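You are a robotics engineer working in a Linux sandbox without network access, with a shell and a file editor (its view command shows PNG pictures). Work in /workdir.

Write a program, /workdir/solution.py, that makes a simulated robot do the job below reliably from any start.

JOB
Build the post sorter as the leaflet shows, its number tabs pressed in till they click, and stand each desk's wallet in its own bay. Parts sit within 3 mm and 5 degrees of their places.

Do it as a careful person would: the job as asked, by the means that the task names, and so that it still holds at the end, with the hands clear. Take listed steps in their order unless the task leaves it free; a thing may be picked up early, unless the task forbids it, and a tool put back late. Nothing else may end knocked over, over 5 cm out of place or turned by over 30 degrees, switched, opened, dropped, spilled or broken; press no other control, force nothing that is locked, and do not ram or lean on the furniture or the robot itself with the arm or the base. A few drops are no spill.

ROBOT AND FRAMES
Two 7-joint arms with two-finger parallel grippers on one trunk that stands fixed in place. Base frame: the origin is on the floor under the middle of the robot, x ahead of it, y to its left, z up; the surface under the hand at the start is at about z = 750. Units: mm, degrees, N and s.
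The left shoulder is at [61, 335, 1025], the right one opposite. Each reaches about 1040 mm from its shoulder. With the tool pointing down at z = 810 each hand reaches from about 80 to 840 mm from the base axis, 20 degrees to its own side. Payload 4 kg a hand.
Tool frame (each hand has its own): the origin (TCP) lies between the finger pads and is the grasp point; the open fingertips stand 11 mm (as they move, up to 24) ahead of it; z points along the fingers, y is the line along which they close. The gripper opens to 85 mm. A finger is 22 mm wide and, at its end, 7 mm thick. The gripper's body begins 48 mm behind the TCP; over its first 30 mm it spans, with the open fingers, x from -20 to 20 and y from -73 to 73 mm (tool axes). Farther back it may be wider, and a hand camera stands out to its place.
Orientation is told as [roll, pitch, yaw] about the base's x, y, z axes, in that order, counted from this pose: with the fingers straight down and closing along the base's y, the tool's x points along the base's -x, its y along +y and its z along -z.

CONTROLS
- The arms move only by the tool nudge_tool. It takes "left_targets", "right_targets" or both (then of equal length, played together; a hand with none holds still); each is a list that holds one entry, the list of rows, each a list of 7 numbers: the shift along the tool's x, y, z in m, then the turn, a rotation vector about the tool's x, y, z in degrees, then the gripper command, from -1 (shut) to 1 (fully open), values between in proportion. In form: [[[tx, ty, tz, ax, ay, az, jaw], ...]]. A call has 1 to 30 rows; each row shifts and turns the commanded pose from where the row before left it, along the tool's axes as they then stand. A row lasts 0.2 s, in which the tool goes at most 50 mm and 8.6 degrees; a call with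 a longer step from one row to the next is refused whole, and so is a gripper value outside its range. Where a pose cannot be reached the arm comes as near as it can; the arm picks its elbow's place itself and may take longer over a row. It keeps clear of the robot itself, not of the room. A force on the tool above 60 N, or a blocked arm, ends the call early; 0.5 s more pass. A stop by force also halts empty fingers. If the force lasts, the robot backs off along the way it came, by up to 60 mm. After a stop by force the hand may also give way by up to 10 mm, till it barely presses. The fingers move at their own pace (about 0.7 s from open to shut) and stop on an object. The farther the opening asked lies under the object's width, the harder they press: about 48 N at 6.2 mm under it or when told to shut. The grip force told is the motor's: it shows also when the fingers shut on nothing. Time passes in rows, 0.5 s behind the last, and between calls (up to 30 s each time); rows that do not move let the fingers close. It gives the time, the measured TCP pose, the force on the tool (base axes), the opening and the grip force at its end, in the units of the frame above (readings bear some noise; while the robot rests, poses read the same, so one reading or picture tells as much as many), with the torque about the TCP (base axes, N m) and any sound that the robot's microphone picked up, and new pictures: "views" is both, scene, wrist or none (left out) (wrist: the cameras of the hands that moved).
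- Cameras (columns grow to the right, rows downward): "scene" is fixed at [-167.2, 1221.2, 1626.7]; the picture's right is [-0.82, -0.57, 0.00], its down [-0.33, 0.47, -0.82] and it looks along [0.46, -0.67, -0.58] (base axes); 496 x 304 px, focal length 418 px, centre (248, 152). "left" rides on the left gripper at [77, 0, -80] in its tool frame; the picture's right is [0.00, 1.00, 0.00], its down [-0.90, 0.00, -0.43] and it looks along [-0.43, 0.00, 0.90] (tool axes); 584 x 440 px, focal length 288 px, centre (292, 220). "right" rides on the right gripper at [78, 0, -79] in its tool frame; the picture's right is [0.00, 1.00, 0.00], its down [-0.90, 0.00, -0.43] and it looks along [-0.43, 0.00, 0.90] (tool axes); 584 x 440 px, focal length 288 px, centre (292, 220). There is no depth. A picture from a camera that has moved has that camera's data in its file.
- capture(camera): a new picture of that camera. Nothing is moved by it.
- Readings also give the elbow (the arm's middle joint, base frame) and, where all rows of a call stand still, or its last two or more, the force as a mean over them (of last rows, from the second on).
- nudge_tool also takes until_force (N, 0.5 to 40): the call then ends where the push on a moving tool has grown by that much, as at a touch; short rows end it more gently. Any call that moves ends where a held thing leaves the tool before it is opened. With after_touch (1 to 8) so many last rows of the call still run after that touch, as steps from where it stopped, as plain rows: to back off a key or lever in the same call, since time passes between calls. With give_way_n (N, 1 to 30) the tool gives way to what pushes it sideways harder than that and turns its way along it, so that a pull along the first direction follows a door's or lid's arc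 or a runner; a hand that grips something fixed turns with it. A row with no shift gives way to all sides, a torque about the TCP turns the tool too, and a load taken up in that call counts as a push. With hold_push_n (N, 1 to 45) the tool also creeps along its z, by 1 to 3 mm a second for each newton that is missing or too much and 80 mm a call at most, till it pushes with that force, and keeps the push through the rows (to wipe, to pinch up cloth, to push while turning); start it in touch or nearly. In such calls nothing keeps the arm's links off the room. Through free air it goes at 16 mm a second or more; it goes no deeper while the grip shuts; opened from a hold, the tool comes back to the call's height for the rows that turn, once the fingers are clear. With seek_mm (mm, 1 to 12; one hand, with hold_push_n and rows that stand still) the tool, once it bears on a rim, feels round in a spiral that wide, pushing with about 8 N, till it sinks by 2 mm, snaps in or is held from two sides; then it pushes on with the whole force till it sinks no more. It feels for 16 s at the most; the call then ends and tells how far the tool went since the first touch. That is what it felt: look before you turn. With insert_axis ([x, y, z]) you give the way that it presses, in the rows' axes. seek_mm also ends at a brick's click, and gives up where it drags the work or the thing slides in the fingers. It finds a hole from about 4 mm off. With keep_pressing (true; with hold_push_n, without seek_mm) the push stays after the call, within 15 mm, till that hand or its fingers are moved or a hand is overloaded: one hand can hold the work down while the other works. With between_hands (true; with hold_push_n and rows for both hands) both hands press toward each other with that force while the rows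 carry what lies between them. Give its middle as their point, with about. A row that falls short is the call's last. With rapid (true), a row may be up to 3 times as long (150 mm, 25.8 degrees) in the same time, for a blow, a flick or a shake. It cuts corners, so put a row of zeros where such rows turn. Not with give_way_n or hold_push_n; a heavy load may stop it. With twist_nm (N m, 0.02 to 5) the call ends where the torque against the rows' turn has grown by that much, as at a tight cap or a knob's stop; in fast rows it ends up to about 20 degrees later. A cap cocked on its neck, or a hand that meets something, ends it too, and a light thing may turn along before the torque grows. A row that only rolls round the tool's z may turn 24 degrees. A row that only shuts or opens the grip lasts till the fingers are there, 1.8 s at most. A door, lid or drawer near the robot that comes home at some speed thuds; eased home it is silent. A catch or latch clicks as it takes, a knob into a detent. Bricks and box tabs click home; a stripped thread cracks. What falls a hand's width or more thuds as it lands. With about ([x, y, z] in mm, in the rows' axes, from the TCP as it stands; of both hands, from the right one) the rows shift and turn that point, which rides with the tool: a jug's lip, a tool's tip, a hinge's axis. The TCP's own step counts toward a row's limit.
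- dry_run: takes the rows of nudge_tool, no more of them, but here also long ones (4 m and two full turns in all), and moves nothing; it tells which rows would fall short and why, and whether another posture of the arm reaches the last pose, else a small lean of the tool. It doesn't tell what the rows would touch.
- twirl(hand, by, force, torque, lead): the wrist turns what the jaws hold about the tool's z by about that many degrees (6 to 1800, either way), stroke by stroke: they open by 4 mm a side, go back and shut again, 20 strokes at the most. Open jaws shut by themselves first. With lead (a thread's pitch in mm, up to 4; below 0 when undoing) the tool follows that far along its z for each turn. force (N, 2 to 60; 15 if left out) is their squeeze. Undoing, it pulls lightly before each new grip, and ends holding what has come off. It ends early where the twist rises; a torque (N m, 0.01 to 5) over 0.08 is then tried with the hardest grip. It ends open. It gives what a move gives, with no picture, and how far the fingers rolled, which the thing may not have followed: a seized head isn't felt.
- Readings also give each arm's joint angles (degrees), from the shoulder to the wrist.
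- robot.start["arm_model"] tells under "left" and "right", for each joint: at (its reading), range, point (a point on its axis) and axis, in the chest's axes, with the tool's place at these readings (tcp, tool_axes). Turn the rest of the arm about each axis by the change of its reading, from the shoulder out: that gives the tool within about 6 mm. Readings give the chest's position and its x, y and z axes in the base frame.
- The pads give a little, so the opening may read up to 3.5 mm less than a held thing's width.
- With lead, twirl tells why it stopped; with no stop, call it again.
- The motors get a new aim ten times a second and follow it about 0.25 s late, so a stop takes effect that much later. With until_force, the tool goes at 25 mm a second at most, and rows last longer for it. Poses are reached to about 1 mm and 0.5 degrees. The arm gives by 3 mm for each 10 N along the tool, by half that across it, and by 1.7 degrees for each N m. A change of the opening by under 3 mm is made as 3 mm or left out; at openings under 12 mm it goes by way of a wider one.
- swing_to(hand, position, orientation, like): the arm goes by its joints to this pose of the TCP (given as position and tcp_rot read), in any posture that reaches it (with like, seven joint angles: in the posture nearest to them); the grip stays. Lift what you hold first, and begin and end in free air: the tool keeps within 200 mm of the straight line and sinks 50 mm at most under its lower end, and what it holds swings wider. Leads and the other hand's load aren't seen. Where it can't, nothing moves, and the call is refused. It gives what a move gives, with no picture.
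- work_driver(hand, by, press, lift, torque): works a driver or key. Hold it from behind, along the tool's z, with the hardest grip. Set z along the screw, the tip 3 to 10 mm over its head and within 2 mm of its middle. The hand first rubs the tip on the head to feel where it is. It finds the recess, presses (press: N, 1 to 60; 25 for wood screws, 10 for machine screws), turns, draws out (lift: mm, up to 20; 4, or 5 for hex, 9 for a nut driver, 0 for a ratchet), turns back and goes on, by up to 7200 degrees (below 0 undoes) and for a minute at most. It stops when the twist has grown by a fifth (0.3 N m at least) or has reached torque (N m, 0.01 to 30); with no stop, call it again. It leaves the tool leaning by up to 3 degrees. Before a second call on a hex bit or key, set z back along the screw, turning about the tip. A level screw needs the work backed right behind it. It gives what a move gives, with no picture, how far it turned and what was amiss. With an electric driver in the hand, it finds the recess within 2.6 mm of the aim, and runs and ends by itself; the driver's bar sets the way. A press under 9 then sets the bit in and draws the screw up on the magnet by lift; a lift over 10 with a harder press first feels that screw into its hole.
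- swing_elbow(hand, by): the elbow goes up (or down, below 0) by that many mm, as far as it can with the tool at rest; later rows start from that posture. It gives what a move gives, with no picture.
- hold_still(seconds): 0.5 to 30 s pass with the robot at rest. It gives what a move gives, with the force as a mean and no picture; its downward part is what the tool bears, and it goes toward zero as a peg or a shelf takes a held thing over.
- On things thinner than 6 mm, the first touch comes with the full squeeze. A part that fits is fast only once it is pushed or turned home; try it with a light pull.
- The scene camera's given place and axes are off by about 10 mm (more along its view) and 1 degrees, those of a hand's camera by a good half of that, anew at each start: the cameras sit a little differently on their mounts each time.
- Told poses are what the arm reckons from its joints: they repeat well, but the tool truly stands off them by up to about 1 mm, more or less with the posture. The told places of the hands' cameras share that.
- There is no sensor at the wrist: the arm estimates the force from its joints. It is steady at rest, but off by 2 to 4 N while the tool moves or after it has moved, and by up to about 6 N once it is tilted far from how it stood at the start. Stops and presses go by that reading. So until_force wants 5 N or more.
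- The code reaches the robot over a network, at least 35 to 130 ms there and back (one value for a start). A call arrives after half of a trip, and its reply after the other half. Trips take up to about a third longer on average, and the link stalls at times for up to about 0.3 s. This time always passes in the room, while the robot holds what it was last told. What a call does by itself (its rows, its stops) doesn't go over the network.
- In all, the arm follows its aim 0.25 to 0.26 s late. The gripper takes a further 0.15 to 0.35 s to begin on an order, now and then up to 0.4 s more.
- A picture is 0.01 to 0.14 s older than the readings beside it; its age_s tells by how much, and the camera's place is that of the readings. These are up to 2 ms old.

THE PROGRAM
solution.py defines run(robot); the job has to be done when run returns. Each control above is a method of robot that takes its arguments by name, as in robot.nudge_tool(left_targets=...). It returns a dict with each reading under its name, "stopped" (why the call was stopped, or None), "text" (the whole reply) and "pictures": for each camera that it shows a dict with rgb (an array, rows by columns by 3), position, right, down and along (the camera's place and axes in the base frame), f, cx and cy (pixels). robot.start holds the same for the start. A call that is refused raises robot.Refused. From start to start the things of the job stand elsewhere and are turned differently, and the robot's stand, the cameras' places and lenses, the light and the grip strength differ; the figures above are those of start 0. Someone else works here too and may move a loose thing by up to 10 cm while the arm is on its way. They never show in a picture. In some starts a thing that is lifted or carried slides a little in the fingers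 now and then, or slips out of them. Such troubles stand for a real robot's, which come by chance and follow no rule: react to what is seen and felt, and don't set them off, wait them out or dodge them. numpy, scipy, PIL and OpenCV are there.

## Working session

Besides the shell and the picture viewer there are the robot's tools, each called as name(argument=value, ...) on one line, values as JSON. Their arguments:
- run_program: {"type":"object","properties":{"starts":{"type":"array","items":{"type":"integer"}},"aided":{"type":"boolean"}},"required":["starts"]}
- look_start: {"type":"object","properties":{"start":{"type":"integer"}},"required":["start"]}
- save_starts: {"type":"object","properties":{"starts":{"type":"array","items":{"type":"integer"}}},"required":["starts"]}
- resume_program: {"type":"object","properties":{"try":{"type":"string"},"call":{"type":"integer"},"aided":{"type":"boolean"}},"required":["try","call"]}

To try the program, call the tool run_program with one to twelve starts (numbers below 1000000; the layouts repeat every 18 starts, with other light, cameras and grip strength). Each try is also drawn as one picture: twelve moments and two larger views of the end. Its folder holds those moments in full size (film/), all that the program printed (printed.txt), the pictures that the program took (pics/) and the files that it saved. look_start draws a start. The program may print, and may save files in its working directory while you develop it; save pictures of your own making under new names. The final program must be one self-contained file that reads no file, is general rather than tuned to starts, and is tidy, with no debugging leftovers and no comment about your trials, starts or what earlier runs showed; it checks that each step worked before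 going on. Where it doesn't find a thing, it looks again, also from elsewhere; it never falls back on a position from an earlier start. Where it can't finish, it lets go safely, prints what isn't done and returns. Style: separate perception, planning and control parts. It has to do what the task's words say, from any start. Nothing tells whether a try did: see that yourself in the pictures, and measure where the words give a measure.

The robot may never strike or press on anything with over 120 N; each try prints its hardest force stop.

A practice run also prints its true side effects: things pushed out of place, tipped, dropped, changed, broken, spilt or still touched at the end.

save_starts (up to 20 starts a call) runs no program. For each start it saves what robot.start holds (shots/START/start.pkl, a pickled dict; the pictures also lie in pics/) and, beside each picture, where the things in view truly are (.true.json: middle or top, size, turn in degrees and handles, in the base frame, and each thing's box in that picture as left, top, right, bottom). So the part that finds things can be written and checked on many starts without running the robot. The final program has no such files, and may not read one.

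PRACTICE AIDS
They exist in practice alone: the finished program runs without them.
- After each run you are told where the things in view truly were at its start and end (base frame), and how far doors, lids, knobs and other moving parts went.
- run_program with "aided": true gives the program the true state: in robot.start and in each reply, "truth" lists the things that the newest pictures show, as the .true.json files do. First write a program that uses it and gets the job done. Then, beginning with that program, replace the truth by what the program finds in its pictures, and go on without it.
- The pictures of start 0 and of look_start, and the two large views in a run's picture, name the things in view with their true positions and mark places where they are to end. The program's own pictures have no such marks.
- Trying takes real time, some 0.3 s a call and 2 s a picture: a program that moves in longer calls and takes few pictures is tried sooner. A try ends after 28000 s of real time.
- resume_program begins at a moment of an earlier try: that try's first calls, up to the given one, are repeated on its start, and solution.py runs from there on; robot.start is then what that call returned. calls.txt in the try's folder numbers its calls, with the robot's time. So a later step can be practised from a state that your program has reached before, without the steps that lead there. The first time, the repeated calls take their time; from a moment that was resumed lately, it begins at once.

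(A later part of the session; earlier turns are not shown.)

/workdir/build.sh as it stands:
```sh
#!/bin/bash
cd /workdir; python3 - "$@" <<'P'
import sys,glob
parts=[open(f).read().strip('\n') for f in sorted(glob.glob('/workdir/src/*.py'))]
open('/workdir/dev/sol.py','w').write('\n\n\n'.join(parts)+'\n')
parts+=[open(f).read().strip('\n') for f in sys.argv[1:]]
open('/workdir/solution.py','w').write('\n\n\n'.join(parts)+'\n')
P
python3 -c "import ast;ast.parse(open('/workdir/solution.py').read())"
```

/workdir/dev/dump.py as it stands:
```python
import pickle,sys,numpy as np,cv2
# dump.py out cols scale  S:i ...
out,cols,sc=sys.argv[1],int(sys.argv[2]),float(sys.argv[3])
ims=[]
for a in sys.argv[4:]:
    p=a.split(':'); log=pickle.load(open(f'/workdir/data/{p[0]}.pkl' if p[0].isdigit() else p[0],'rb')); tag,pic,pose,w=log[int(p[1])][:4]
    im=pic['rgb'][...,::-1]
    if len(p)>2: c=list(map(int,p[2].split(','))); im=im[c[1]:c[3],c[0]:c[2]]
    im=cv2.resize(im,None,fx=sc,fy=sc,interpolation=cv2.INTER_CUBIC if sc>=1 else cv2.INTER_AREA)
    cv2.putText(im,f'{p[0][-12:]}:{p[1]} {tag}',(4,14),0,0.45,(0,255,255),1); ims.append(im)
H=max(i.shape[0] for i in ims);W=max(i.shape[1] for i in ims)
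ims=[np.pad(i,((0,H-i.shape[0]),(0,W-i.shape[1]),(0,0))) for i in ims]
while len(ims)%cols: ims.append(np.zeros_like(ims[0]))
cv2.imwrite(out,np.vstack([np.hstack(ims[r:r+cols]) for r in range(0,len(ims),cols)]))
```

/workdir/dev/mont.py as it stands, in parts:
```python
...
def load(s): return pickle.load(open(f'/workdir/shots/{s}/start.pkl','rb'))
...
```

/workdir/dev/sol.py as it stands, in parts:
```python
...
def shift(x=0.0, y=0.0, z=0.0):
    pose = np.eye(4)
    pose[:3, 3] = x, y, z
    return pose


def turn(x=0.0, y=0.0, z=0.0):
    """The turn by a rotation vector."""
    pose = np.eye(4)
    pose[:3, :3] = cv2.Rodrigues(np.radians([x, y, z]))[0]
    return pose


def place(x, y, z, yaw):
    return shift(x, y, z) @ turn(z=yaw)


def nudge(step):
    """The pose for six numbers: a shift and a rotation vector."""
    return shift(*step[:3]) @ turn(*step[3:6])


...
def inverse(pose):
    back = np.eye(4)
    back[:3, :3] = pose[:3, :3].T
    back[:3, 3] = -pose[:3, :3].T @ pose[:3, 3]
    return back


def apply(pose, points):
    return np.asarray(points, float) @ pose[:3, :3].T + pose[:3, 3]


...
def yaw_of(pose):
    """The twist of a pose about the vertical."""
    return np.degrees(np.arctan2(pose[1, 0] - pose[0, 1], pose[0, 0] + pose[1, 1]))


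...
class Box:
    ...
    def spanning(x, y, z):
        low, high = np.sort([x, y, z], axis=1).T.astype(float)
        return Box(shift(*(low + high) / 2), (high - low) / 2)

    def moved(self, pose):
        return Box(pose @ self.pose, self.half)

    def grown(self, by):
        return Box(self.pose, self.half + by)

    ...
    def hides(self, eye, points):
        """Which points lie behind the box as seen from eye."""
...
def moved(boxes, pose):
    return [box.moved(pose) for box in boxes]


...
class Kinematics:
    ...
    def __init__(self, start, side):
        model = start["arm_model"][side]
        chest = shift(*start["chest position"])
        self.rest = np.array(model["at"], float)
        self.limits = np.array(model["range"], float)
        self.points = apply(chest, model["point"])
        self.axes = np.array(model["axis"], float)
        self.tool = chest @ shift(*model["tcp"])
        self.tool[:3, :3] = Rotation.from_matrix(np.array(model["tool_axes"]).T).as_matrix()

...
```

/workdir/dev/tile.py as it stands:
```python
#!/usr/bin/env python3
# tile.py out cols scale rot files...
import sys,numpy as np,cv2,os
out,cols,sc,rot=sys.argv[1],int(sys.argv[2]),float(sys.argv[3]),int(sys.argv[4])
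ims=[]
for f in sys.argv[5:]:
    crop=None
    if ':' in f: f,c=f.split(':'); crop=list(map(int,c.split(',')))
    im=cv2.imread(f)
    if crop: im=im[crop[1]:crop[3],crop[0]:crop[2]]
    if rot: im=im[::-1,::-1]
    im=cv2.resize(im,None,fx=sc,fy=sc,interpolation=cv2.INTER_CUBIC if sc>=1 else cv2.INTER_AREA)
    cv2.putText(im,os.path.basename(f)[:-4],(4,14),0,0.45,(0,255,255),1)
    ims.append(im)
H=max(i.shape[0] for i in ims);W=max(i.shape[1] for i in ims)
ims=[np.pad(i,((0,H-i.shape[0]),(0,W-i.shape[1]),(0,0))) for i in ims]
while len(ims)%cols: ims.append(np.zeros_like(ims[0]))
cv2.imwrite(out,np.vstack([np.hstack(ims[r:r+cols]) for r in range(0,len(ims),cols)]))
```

View /workdir/v/a.png

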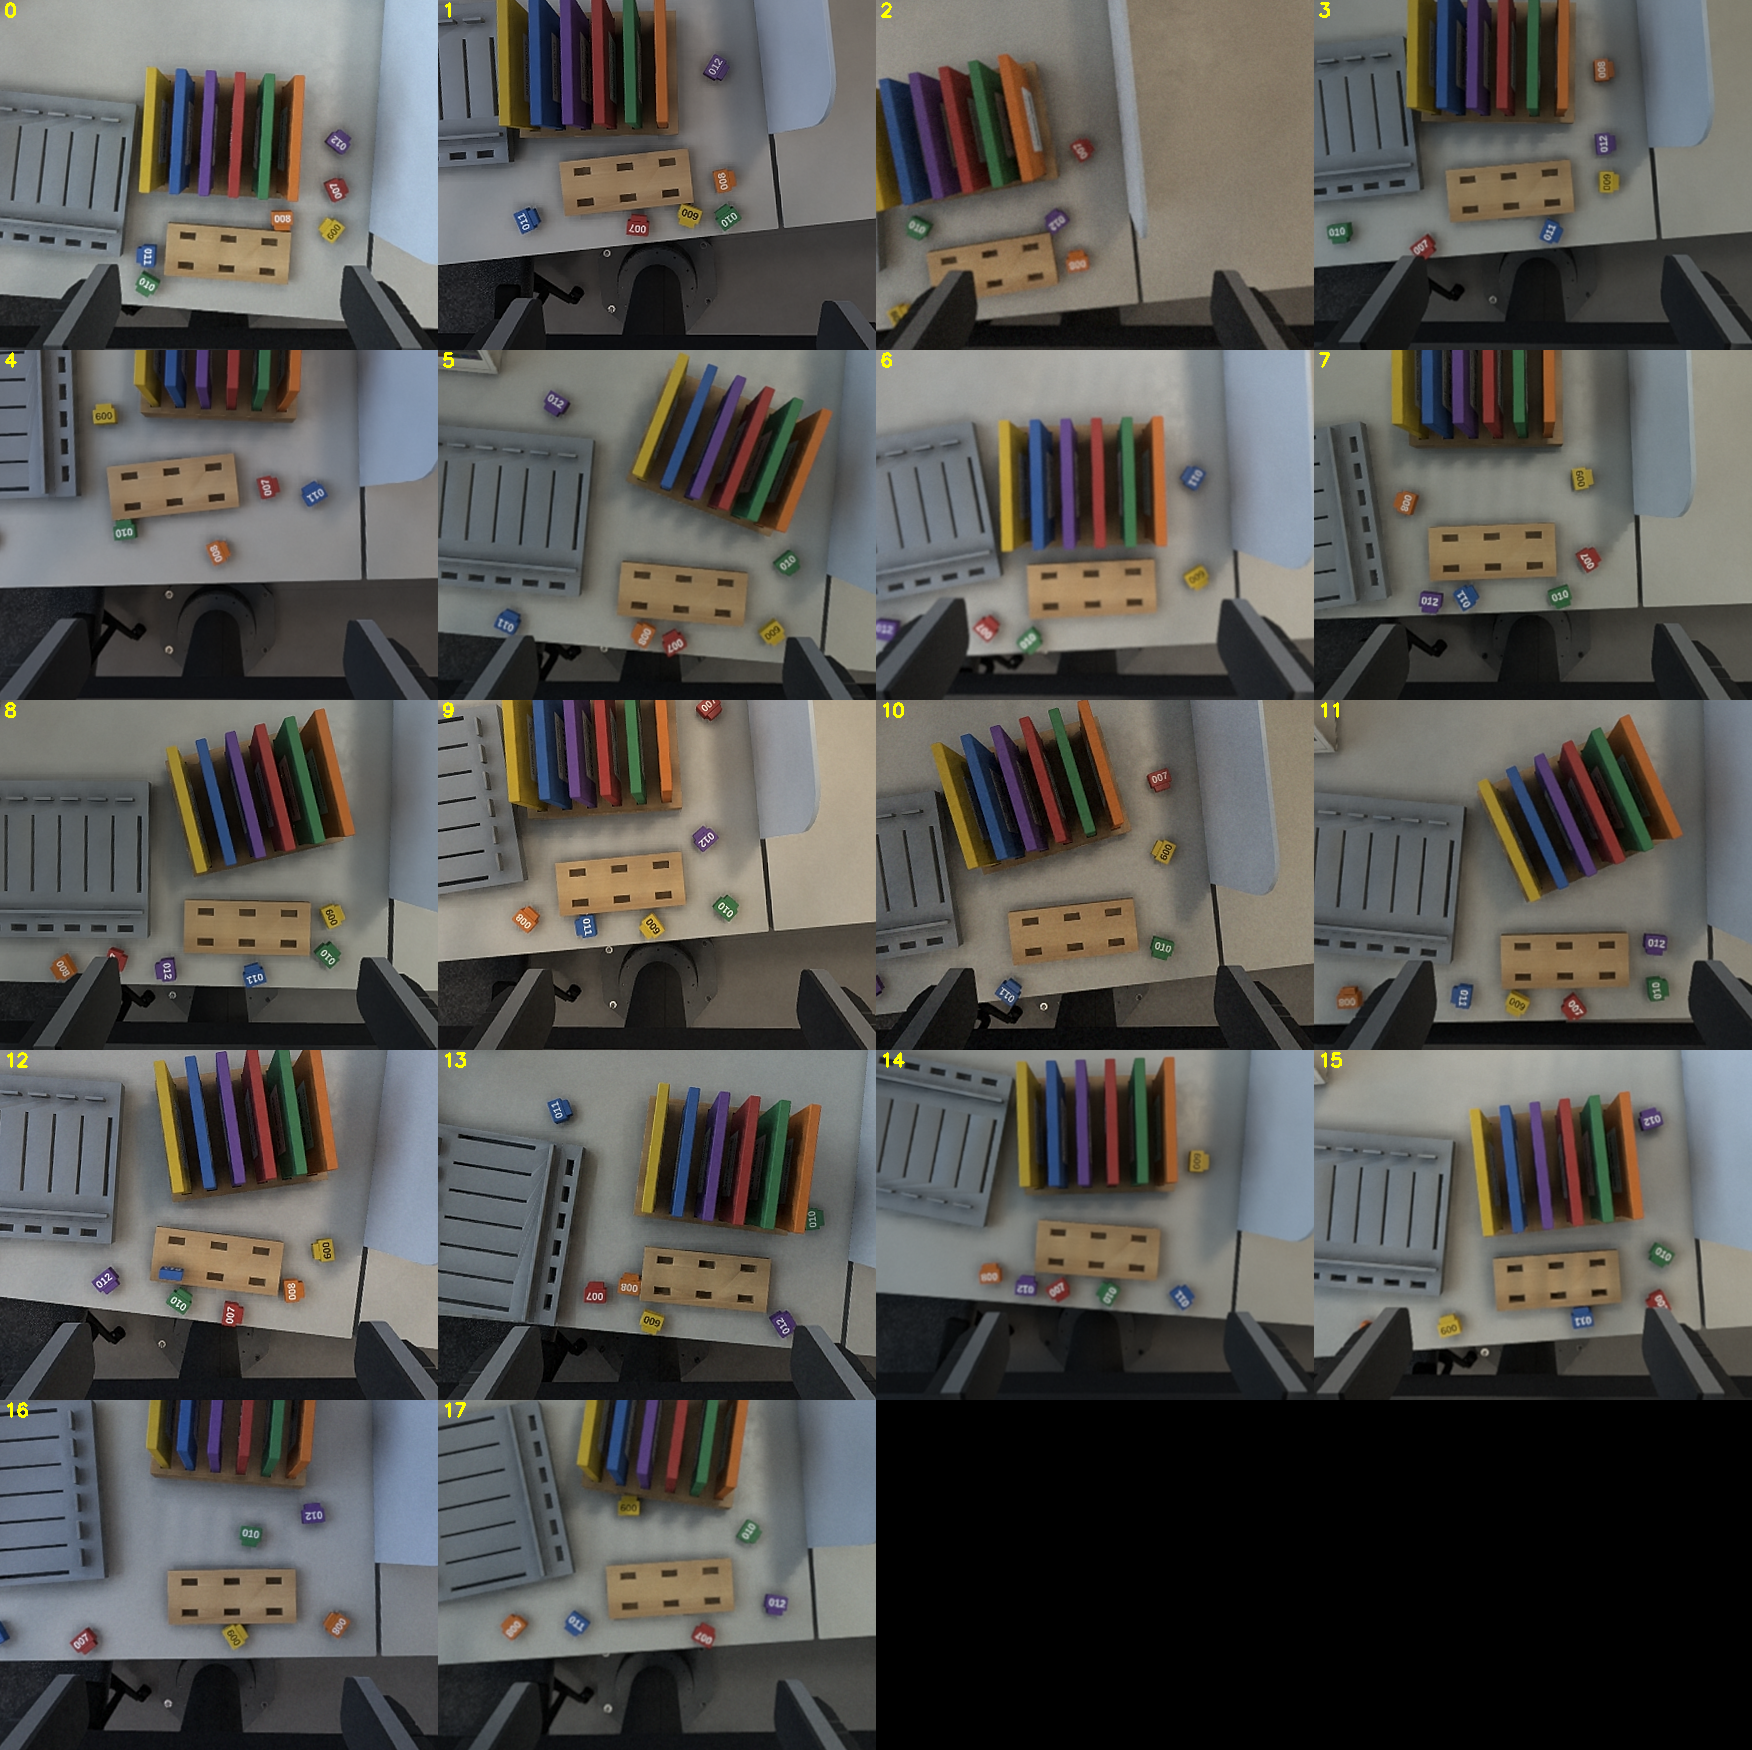

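View /workdir/v/b.png

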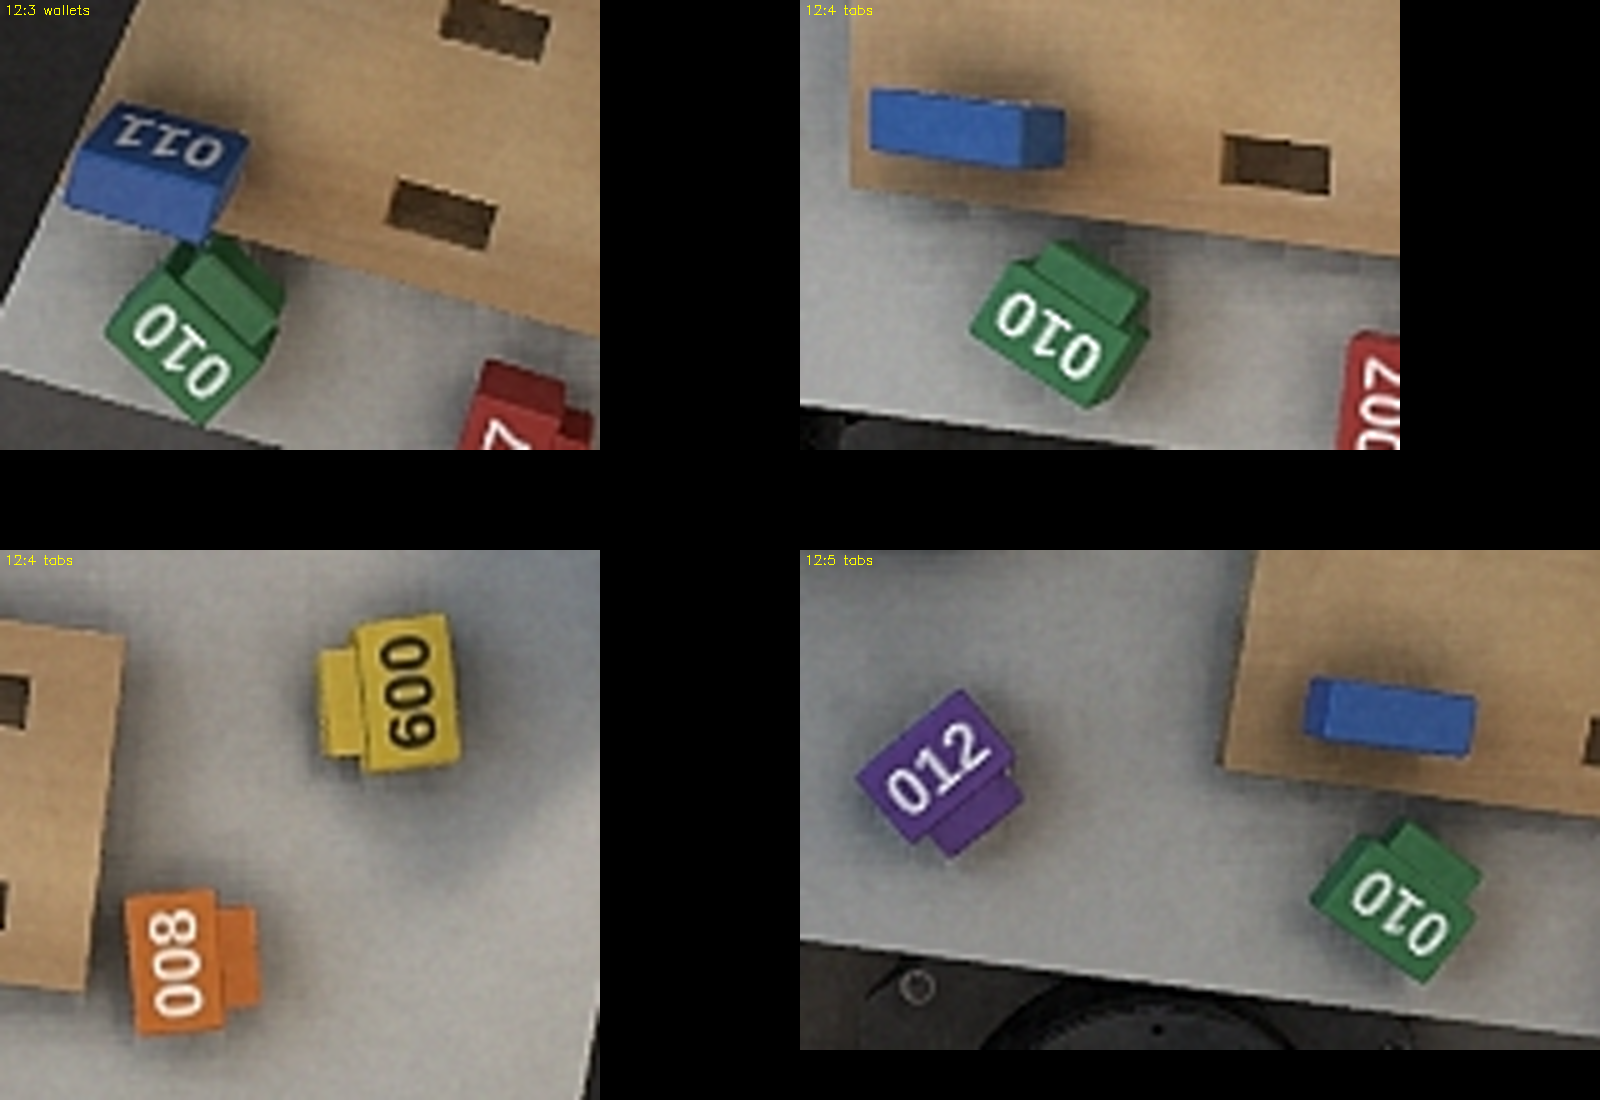

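```bash
cd /workdir; python3 dev/tile.py v/a.png 3 1.2 0 shots/{0,5,9,11,13,16}/pics/*scene.png; python3 dev/dump.py v/b.png 3 1 0:16:0,0,584,300 0:17:0,0,584,300 0:18:0,0,584,300 4:16:0,0,584,300 4:17:0,0,584,300 4:18:0,0,584,300 9:16:0,0,584,300 9:17:0,0,584,300 9:18:0,0,584,300 14:16:0,0,584,300 14:17:0,0,584,300 14:18:0,0,584,300; python3 - <<'E'
import pickle
for S in range(18):
    l=pickle.load(open(f'/workdir/data/{S}.pkl','rb')); print(S,len(l),end='; ')
E
```

```text
0 19; 1 19; 2 19; 3 19; 4 19; 5 19; 6 19; 7 19; 8 19; 9 19; 10 19; 11 19; 12 19; 13 19; 14 19; 15 19; 16 19; 17 19; 
```

View /workdir/v/a.png

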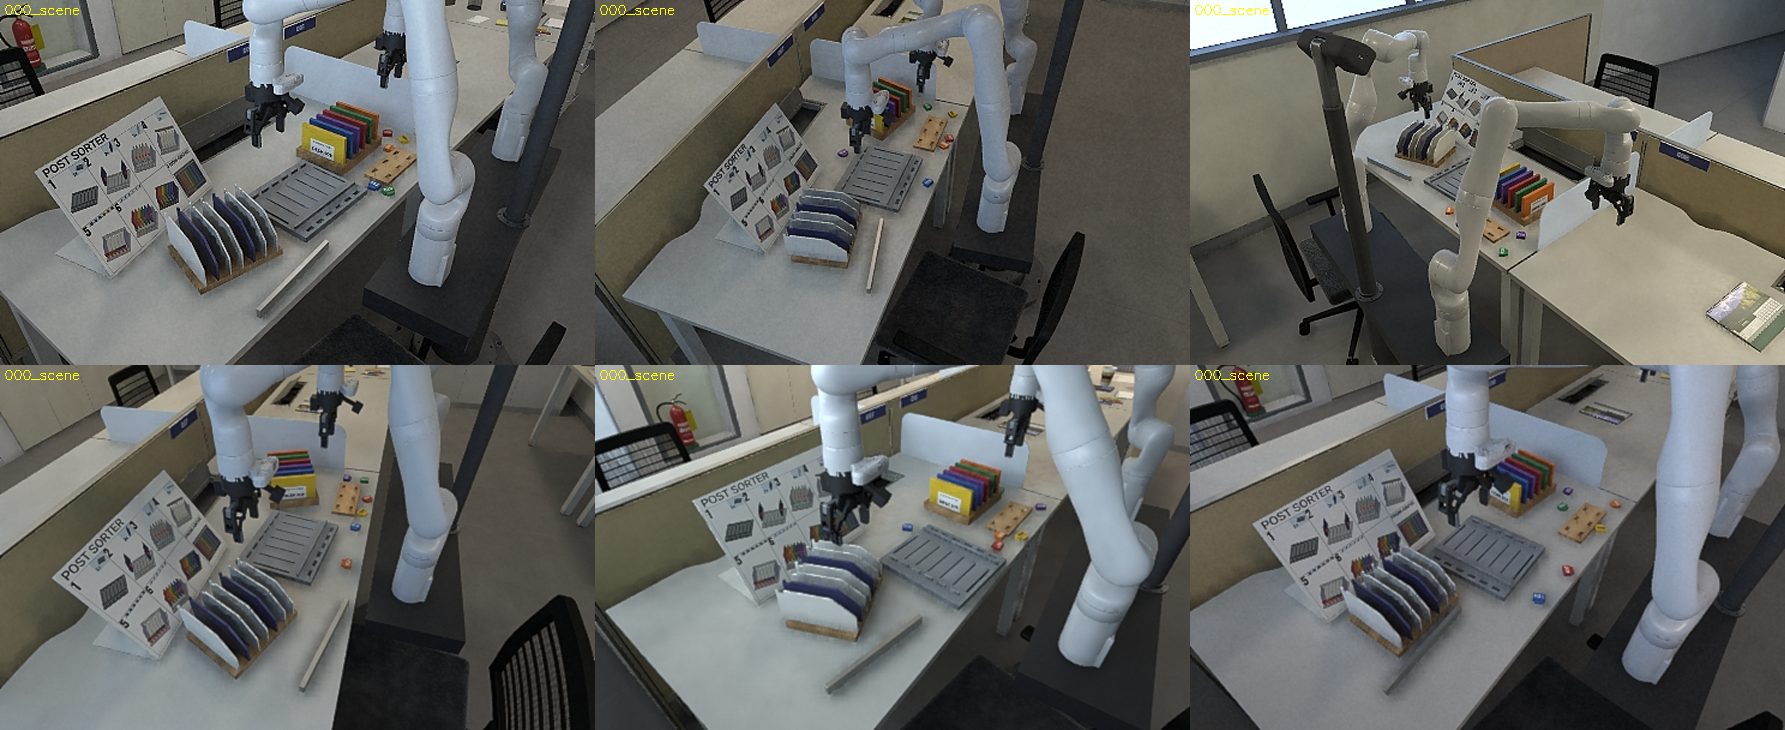

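View /workdir/v/b.png

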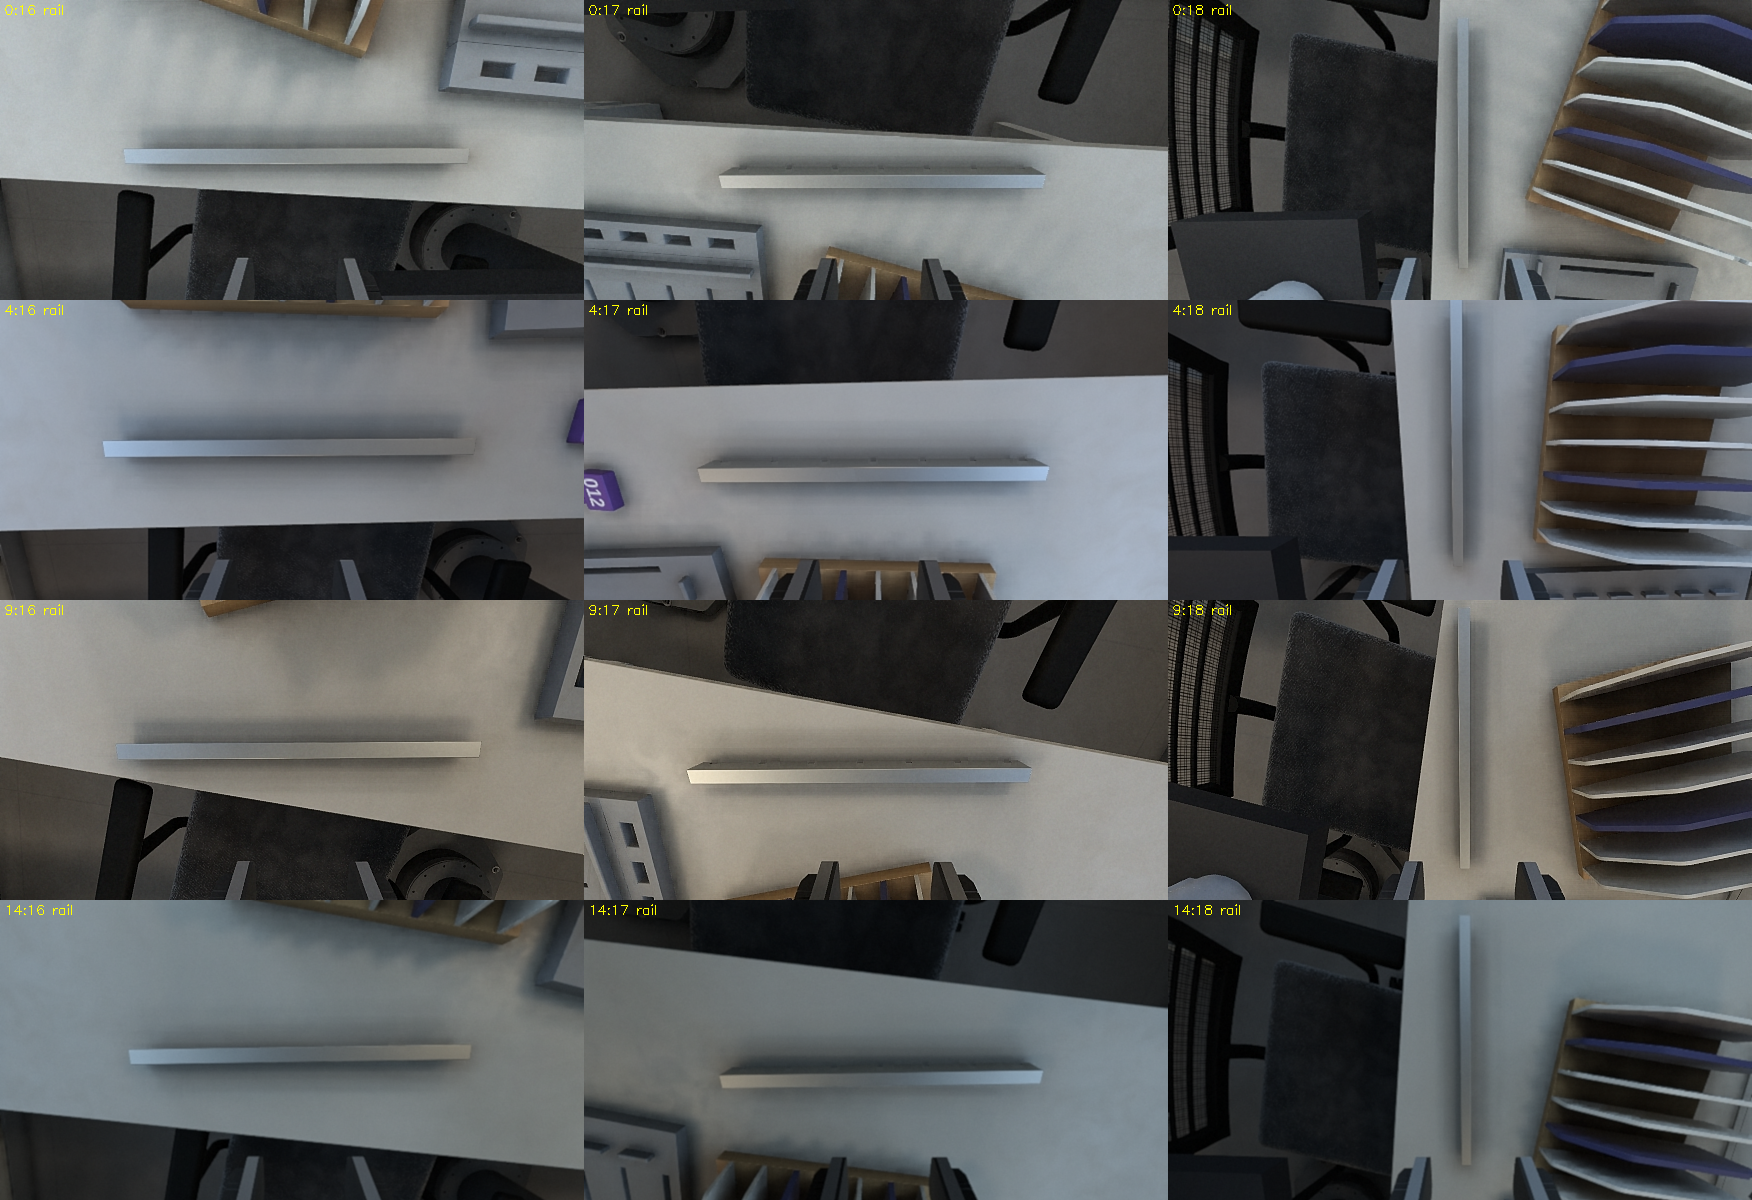

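```bash
cd /workdir; cat > src/10_shapes.py <<'E'
# ======================================================================================
# The things' shapes, and their places on the base as the leaflet shows them
# ======================================================================================

TABLE = 750.0
DESKS = ("red", "orange", "yellow", "green", "blue", "purple")  # 007 to 012, left to right
PITCH = 42.0  # from bay to bay
DECK = 18.0  # the base's upper face above the table


class Shape:
    """A solid made of boxes, and samples of the edges that show in a picture.

    An outline is (corners, sign): with sign 1 the picture is darker to the left of the way
    along the corners, as seen from above; with 0 that is not known.
    """

    def __init__(self, boxes, outlines, spacing=4.0):
        self.boxes = boxes
        points, tangents, signs = [], [], []
        for corners, sign in outlines:
            for a, b in itertools.pairwise(np.array(corners, float)):
                length = np.linalg.norm(b - a)
                count = max(2, round(length / spacing))
                end = min(1.5 / length, 0.35)
                for share in np.linspace(end, 1 - end, count):
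                    points.append(a + share * (b - a))
                    tangents.append((b - a) / length)
                    signs.append(sign)
        self.points, self.tangents, self.signs = map(np.array, (points, tangents, signs))


def rectangle(x, y, z, sign=0):
    corners = [(x[0], y[0]), (x[1], y[0]), (x[1], y[1]), (x[0], y[1]), (x[0], y[0])]
    return [(*corner, z) for corner in corners], sign


def around(middle, size):
    return middle - size / 2, middle + size / 2


def box_outlines(x, y, z):
    posts = [([(a, b, z[0]), (a, b, z[1])], 0) for a in x for b in y]
    return [rectangle(x, y, z[0]), rectangle(x, y, z[1]), *posts]


def block(x, y, z, spacing=4.0):
    return Shape([Box.spanning(x, y, z)], box_outlines(x, y, z), spacing)


def base_shape():
    """Origin on the table under its middle, x to the right, y to the back."""
    x, y = around(0, 280), around(0, 246)
    boxes = [Box.spanning(x, y, (0, DECK)), Box.spanning(x, (-83, -78), (0, 32))]
    outlines = [rectangle(x, y, DECK)]
    for k in range(-3, 4):
        outlines.append(rectangle(around(k * PITCH, 6.4 if abs(k) == 3 else 4.4), (-51, 69), DECK, 1))
    for k in np.arange(6) - 2.5:
        outlines.append(rectangle(around(k * PITCH, 24.4), around(-108, 10.5), DECK, 1))
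        boxes.append(Box.spanning(around(k * PITCH, 30), (92, 96), (0, 32)))
    return Shape(boxes, outlines)


def plate_shape(thickness):
    """Origin in the middle of the top edge's length, y to the high end."""
    x = around(0, thickness)
    profile = [(-96.5, -43), (-39.5, 0), (76.7, 0), (76.7, -8), (90.7, -8), (90.7, 0), (96.5, 0)]
    outlines = [([(side, y, z) for y, z in profile], 0) for side in x]
    outlines += [([(x[0], y, z), (x[1], y, z)], 0) for y, z in (profile[k] for k in (0, 2, 5, 6))]
    slope = Box.spanning(x, (-71.4, 0), (-35, 0)).moved(shift(0, -39.5, 0) @ turn(x=37))
    boxes = [Box.spanning(x, (-39.5, 76.7), (-95, 0)), Box.spanning(x, (76.7, 96.5), (-95, -8)),
             Box.spanning(x, (-96.5, -39.5), (-95, -43)), Box.spanning(x, (90.7, 96.5), (-8, 0)),
             Box.spanning(x, (-71.5, 47.5), (-109, -95)), slope]
    return Shape(boxes, outlines)


def stand_shape():
    """The wooden stand for the tabs; origin on the table under its middle."""
    x, y = around(0, 200), around(0, 88)
    holes = [rectangle(around(a, 26), around(b, 12), STAND_TOP, 1) for a, b in STAND_HOLES]
    return Shape([Box.spanning(x, y, (0, STAND_TOP))], [rectangle(x, y, STAND_TOP), *holes])


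def tab_shape():
    """Origin in the middle of the head, x along its width, y through its faces, z up."""
    head = around(0, 34), around(0, 14), around(0, 21)
    tongue = around(0, 24), around(0, 10), (-20.5, -10.5)
    return Shape([Box.spanning(*head), Box.spanning(*tongue)],
                 box_outlines(*head) + box_outlines(*tongue), spacing=1.5)


STAND_TOP = 12.0
STAND_HOLES = [(x, y) for x in (-66, 0, 66) for y in (-24, 24)]
BASE, STAND, TAB = base_shape(), stand_shape(), tab_shape()
DIVIDER, END_WALL = plate_shape(4), plate_shape(6)
RAIL = block(around(0, 276), around(0, 12), (-26, 0))  # origin in the middle of the top face
WALLET = block(around(0, 14), around(0, 162), (-114, 0))  # likewise


def gripper(width):
    """The hand as boxes in the tool's frame, for an opening."""
    half = width / 2
    tip = np.interp(width, (0, 20, 45, 65, 85), (24.3, 24, 22, 18, 11))
    knuckle = np.interp(width, (0, 45, 85), (30, 58, 75))
    boxes = [Box.spanning((-20, 20), (-75, 75), (-85, -55)),
             Box.spanning((-38, 38), (-45, 45), (-140, -85)),
             Box.spanning((-57, -33), (-20, 20), (-120, -85)),
             Box.spanning((38, 98), (-20, 20), (-120, -85)),
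             Box.spanning((-46, 80), (-46, 46), (-170, -140)),
             Box.spanning((-46, 46), (-46, 46), (-330, -170))]
    for side in (-1, 1):
        boxes += [Box.spanning((-11, 11), (side * half, side * (half + 6.5)), (tip - 7, tip)),
                  Box.spanning((-11, 11), (side * half, side * (half + 13)), (tip - 40, tip - 7)),
                  Box.spanning((-13.5, 13.5), (side * half, side * knuckle), (-35, tip - 40)),
                  Box.spanning((-20, 20), (0, side * min(knuckle + 18, 75)), (-55, -35))]
    return boxes


@dataclass(eq=False)
class Thing:
    name: str
    shape: Shape
    pose: np.ndarray

    @property
    def boxes(self):
        return moved(self.shape.boxes, self.pose)
E
cat > src/20_perception.py <<'E'
# ======================================================================================
# Perception: pictures, and shapes matched to their edges
# ======================================================================================

FLAT = (0, 1, 5)  # the ways in which a thing on the table can move: along x and y, about z


def sample(image, pixels):
    pixels = pixels.astype(np.float32)
    return cv2.remap(image, pixels[..., 0], pixels[..., 1], cv2.INTER_LINEAR,
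                     borderMode=cv2.BORDER_REPLICATE)


class View:
    """A picture from the hand's camera."""

    def __init__(self, picture, tool, width, mount):
        self.rgb = cv2.GaussianBlur(picture["rgb"].astype(np.float32), (0, 0), 0.6)
        self.focal = picture["f"]
        self.centre = np.array([picture["cx"], picture["cy"]]) - 0.5
        self.told = shift(*picture["position"])
        axes = np.stack([picture["right"], picture["down"], picture["along"]], 1)
        self.told[:3, :3] = Rotation.from_matrix(axes).as_matrix()
        self.mount = mount
        self.tool = tool
        self.fingers = [box.grown(3) for box in moved(gripper(width)[-8:], tool)]
        slopes = np.linalg.norm(np.diff(self.rgb[:230], axis=1), axis=2) / np.sqrt(3)
        self.faint = max(1.2, 2.0 * float(np.percentile(slopes, 40)))  # weaker edges are grain

    @property
    def camera(self):
        return self.told @ self.mount

    @property
    def eye(self):
        return self.camera[:3, 3]

    def project(self, points, camera=None):
        local = apply(inverse(self.camera if camera is None else camera), points)
        return local[..., :2] / np.maximum(local[..., 2:], 1) * self.focal + self.centre

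    def on_level(self, pixels, z):
        """Where the pixels' rays meet the height z."""
        flat = (np.asarray(pixels, float) - self.centre) / self.focal
        rays = np.concatenate([flat, np.ones_like(flat[..., :1])], -1) @ self.camera[:3, :3].T
        return self.eye + rays * (z - self.eye[2]) / np.minimum(rays[..., 2:], -0.05)

    def in_frame(self, pixels, border=4):
        size = np.array(self.rgb.shape[1::-1])
        return ((pixels > border) & (pixels < size - 1 - border)).all(-1)

    def shows(self, points, boxes=()):
        """Which points are in the picture and behind neither the fingers nor the boxes."""
        seen, eye = self.in_frame(self.project(points)), self.eye
        for box in [*self.fingers, *boxes]:
            seen[seen] = ~box.hides(eye, points[seen])
        return seen

    def colour_at(self, points):
        return np.median(sample(self.rgb, self.project(points)[None])[0], axis=0)


def find_edges(view, points, tangents, signs, reach):
    """Searches across each edge sample: the pixels found, the ways across, and which were found."""
    pixels = view.project(points)
    along = view.project(points + 0.1 * tangents) - pixels
    along /= np.linalg.norm(along, axis=1, keepdims=True) + 1e-9
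    across = np.stack([-along[:, 1], along[:, 0]], 1)
    steps = np.arange(-reach - 1, reach + 1.01, 0.5)
    grid = pixels[:, None] + across[:, None] * steps[:, None]
    profile = sum(sample(view.rgb, grid + k * along[:, None]) for k in (-1.5, 0, 1.5)) / 3
    slope = profile[:, 2:] - profile[:, :-2]
    strength = np.where(signs[:, None] == 0, np.linalg.norm(slope, axis=2) / np.sqrt(3),
                        slope.mean(2) * signs[:, None])
    before, middle, after = strength[:, :-2], strength[:, 1:-1], strength[:, 2:]
    peaks = (middle >= before) & (middle > after) & (middle > view.faint)
    nearness = np.exp(-(steps[2:-2] / reach) ** 2)
    best = np.argmax(peaks * nearness * np.sqrt(np.abs(middle)), axis=1)
    rows = np.arange(len(points))
    before, middle, after = before[rows, best], middle[rows, best], after[rows, best]
    offset = steps[2:-2][best] + 0.25 * (before - after) / np.minimum(before - 2 * middle + after, -1e-6)
    return pixels + across * offset[:, None], across, peaks[rows, best]


def edge_matches(view, shape, pose, blockers, reach):
    """The shape's edges that were found in the view, and how many ought to show."""
    points = apply(pose, shape.points)
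    own = [box.grown(-0.3) for box in moved(shape.boxes, pose)]
    seen = view.shows(points, [*own, *blockers])
    if not seen.any():
        return (np.zeros((0, 3)), np.zeros((0, 2)), np.zeros((0, 2))), 0
    tangents = shape.tangents[seen] @ pose[:3, :3].T
    pixels, across, found = find_edges(view, points[seen], tangents, shape.signs[seen], reach)
    return (shape.points[seen][found], pixels[found], across[found]), int(seen.sum())


def misses(view, match, pose, camera=None):
    points, pixels, across = match
    return ((view.project(apply(pose, points), camera) - pixels) * across).sum(1)


def support(views, shape, pose, blockers=()):
    """The share of the shape's visible edges that the pictures bear out."""
    good = total = 0
    for view in views:
        match, count = edge_matches(view, shape, pose, blockers, 2)
        good += int((np.abs(misses(view, match, pose)) < 1).sum())
        total += count
    return good / max(total, 0.15 * len(shape.points))


def fit(views, shape, pose, blockers=(), free=FLAT, axes=None, reaches=(5, 3, 2)):
    """The pose near the given one at which the shape's edges lie on those in the pictures.

    free tells which of the three shifts and three turns, along the axes given, may change.
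    """
    for reach in reaches:
        pivot = np.eye(4) if axes is None else axes.copy()
        pivot[:3, 3] = pose[:3, 3]
        rest = inverse(pivot) @ pose
        matches = [edge_matches(view, shape, pose, blockers, reach)[0] for view in views]

        def posed(values):
            step = np.zeros(6)
            step[list(free)] = values
            return pivot @ nudge(step) @ rest

        def errors(values):
            trial = posed(values)
            return np.concatenate([*(misses(*pair, trial) for pair in zip(views, matches)), 0.1 * values])

        pose = posed(least_squares(errors, np.zeros(len(free)), loss="cauchy",
                                   f_scale=max(0.4, reach / 4), max_nfev=15).x)
    return pose


def calibrate(views, base):
    """Finds how the camera sits on the hand from several views of the base; moves both to fit."""
    mount = views[0].mount
    for reach in (5, 3, 2, 2):
        matches = [edge_matches(view, BASE, base.pose, (), reach)[0] for view in views]

        def errors(values):
            pose, trial = base.pose @ place(*values[6:]), mount @ nudge(values[:6])
            return np.concatenate([misses(view, match, pose, view.told @ trial)
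                                   for view, match in zip(views, matches)])

        values = least_squares(errors, np.zeros(10), loss="cauchy", f_scale=max(0.4, reach / 4),
                               x_scale="jac", max_nfev=20).x
        base.pose = base.pose @ place(*values[6:])
        mount[:] = mount @ nudge(values[:6])


def search(view, shape, z, middle, reach, yaws, count=3, cell=2.5):
    """The likeliest level poses of a shape with its origin at height z, within reach of middle."""
    level = np.flatnonzero(np.abs(shape.tangents[:, 2]) < 0.7)
    top = shape.points[level, 2] > shape.points[:, 2].max() - 20
    chosen = level[top][np.linspace(0, top.sum() - 1, 140).astype(int)]
    points, signs = shape.points[chosen], shape.signs[chosen]
    heights = np.round((points[:, 2] - points[:, 2].max()) / 8) * 8 + points[:, 2].max()
    facing = np.degrees(np.arctan2(-shape.tangents[chosen, 0], shape.tangents[chosen, 1]))
    rim = int(np.linalg.norm(points[:, :2], axis=1).max() / cell) + 2
    inner = int(reach / cell)
    axis = np.arange(-inner - rim, inner + rim + 1) * cell
    x, y = np.meshgrid(middle[0] + axis, middle[1] + axis, indexing="ij")
    maps = {height: edge_maps(view, np.stack([x, y, np.full_like(x, z + height)], -1))
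            for height in set(heights)}
    size = 2 * inner + 1
    best, best_yaw = np.zeros((size, size), np.uint16), np.zeros((size, size))
    for yaw in yaws:
        corners = np.round(apply(turn(z=yaw), points)[:, :2] / cell).astype(int) + rim
        ways = np.round((facing + yaw) / 22.5).astype(int) % 16
        total = np.zeros((size, size), np.uint16)
        for (i, j), way, height, sign in zip(corners, ways, heights, signs):
            total += maps[height][way if sign else 16 + way % 8][i:i + size, j:j + size]
        best_yaw[total > best] = yaw
        best = np.maximum(best, total)
    poses = []
    for _ in range(count):
        i, j = np.unravel_index(best.argmax(), best.shape)
        poses.append(place(x[i + rim, 0], y[0, j + rim], z, best_yaw[i, j]))
        best[max(i - 3, 0):i + 4, max(j - 3, 0):j + 4] = 0
    return poses


def edge_maps(view, grid):
    """For a level grid of points: how clearly the picture brightens along each of 16 ways,
    and then how clearly it changes at all along each of 8."""
    pixels = view.project(grid)
    image = sample(view.rgb, pixels)
    dx, dy = (cv2.Sobel(image, cv2.CV_32F, *order) / 8 for order in ((0, 1), (1, 0)))
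    size = np.sqrt((dx ** 2 + dy ** 2).mean(2)) + 1e-6
    clear = np.clip(size / view.faint - 0.5, 0, 1.5) / 1.5 * view.in_frame(pixels)
    slopes = [dx * np.cos(angle) + dy * np.sin(angle) for angle in np.arange(16) * np.pi / 8]
    shares = [np.maximum(slope.mean(2), 0) / size for slope in slopes]
    shares += [np.sqrt((slope ** 2).mean(2)) / size for slope in slopes[:8]]
    maps = [cv2.GaussianBlur(np.float32(255 * clear * share ** 6), (0, 0), 0.7) for share in shares]
    return [one.astype(np.uint16) for one in maps]
E
./build.sh; cat > dev/t.py <<'E'
import sys,pickle,json,time,glob
sys.path.insert(0,'/workdir/dev')
from sol import *
import sol
def truth(S):
    d={}
    for f in glob.glob(f'/workdir/shots/{S}/pics/*.true.json'):
        j=json.load(open(f)); j=j if isinstance(j,list) else j.get('things',j)
        for t in j: d[(t['name'],tuple(t.get('centre',t.get('middle'))))]=t
    return list(d.values())
def load(S,mount=None):
    log=pickle.load(open(f'/workdir/data/{S}.pkl','rb') if isinstance(S,int) else open(S,'rb'))
    mount=np.eye(4) if mount is None else mount
    vs=[]
    for e in log:
        v=View(e[1],e[2],e[3],mount); v.raw=e[1]['rgb']; v.tag=e[0]; vs.append(v)
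    return vs
def draw(v,items,sc=2,crop=None,block=()):
    im=cv2.resize(v.raw,None,fx=sc,fy=sc,interpolation=cv2.INTER_CUBIC)[...,::-1].copy()
    for shape,pose in items:
        P=apply(pose,shape.points); seen=v.shows(P,[*[b.grown(-.3) for b in moved(shape.boxes,pose)],*block])
        for u in v.project(P[seen]): cv2.circle(im,tuple((((u+.5)*sc-.5)*16).astype(int)),12,(255,0,255),-1,cv2.LINE_AA,4)
    if crop is not None:
        c=(np.array(crop)*sc).astype(int); im=np.pad(im,((400*sc,400*sc),(400*sc,400*sc),(0,0)))[c[1]+400*sc:c[3]+400*sc,c[0]+400*sc:c[2]+400*sc]
    return im
def show(ims,cols,out='/workdir/v/a.png'):
    H=max(i.shape[0] for i in ims);W=max(i.shape[1] for i in ims)
    ims=[np.pad(i,((0,H-i.shape[0]),(0,W-i.shape[1]),(0,0))) for i in ims]
    while len(ims)%cols: ims.append(np.zeros_like(ims[0]))
    cv2.imwrite(out,np.vstack([np.hstack(ims[r:r+cols]) for r in range(0,len(ims),cols)]))
def xy(p): return np.round([*p[:3,3],yaw_of(p)],2)
np.set_printoptions(suppress=True,linewidth=200,precision=2)
E
cat > dev/t1.py <<'E'
from t import *
out={}
for S in range(18):
    vs=load(S); tr=[t for t in truth(S) if 'base' in t['name']][0]
    t0=time.time(); v=vs[1]
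    c=search(v,BASE,TABLE,(520,330),250,np.arange(0,360,2.))
    t1=time.time()
    c=[fit([v],BASE,p,free=(0,1,2,5)) for p in c]; sp=[support([v],BASE,p) for p in c]
    b=Thing('b',BASE,c[int(np.argmax(sp))])
    print(S,tr['centre'][:2],tr['yaw'],xy(b.pose),np.round(sp,2),round(t1-t0,2),round(v.faint,2))
E
cd dev; python3 t1.py
```

```text
0 [463.0, 272.0] -96.0 [455.71 264.35 739.72 -96.08] [0.98 0.87 0.73] 0.34 1.88
1 [590.0, 360.0] -86.0 [583.5  351.97 761.13 -85.97] [0.99 0.8  0.76] 0.27 1.44
2 [415.0, 464.0] -87.0 [415.25 465.29 746.22 -87.24] [0.82 0.96 0.68] 0.26 2.29
3 [531.0, 320.0] -84.0 [535.92 310.47 746.23 -83.84] [0.97 0.8  0.75] 0.27 1.44
4 [629.0, 325.0] 2.0 [631.27 327.17 755.39   1.81] [0.99 0.75 0.79] 0.27 1.43
5 [481.0, 229.0] -95.0 [472.39 229.72 751.57 -95.21] [0.98 0.82 0.7 ] 0.29 1.45
6 [457.0, 282.0] -79.0 [463.   285.71 751.95 -79.26] [0.98 0.82 0.75] 0.29 1.53
7 [465.0, 349.0] 9.0 [457.76 350.18 750.57   9.03] [0.98 0.77 0.72] 0.29 1.57
8 [471.0, 239.0] -90.0 [476.07 231.45 748.93 -90.53] [1.   0.88 0.8 ] 0.29 1.27
9 [562.0, 339.0] -171.0 [ 561.91  331.44  750.84 -171.11] [0.99 0.78 0.71] 0.27 2.27
10 [443.0, 341.0] -81.0 [440.78 348.63 748.36 -81.13] [0.96 0.81 0.76] 0.28 2.71
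11 [442.0, 249.0] -96.0 [450.51 237.55 755.41 -95.46] [0.99 0.85 0.76] 0.28 1.66
12 [554.0, 271.0] -94.0 [555.32 276.04 756.66 -93.73] [0.99 0.79 0.76] 0.29 2.05
13 [460.0, 236.0] -9.0 [453.52 238.07 752.02  -8.97] [0.98 0.78 0.72] 0.27 2.1
14 [596.0, 281.0] 79.0 [595.4  273.53 736.21  78.76] [0.99 0.84 0.77] 0.26 1.24
15 [473.0, 252.0] -95.0 [472.43 255.71 744.44 -94.84] [0.99 0.84 0.78] 0.25 1.56
16 [578.0, 289.0] -175.0 [ 571.83  289.03  753.65 -175.49] [0.96 0.81 0.75] 0.29 2.12
17 [580.0, 255.0] 11.0 [569.   259.88 743.14  11.86] [0.97 0.79 0.75] 0.29 2.2
```

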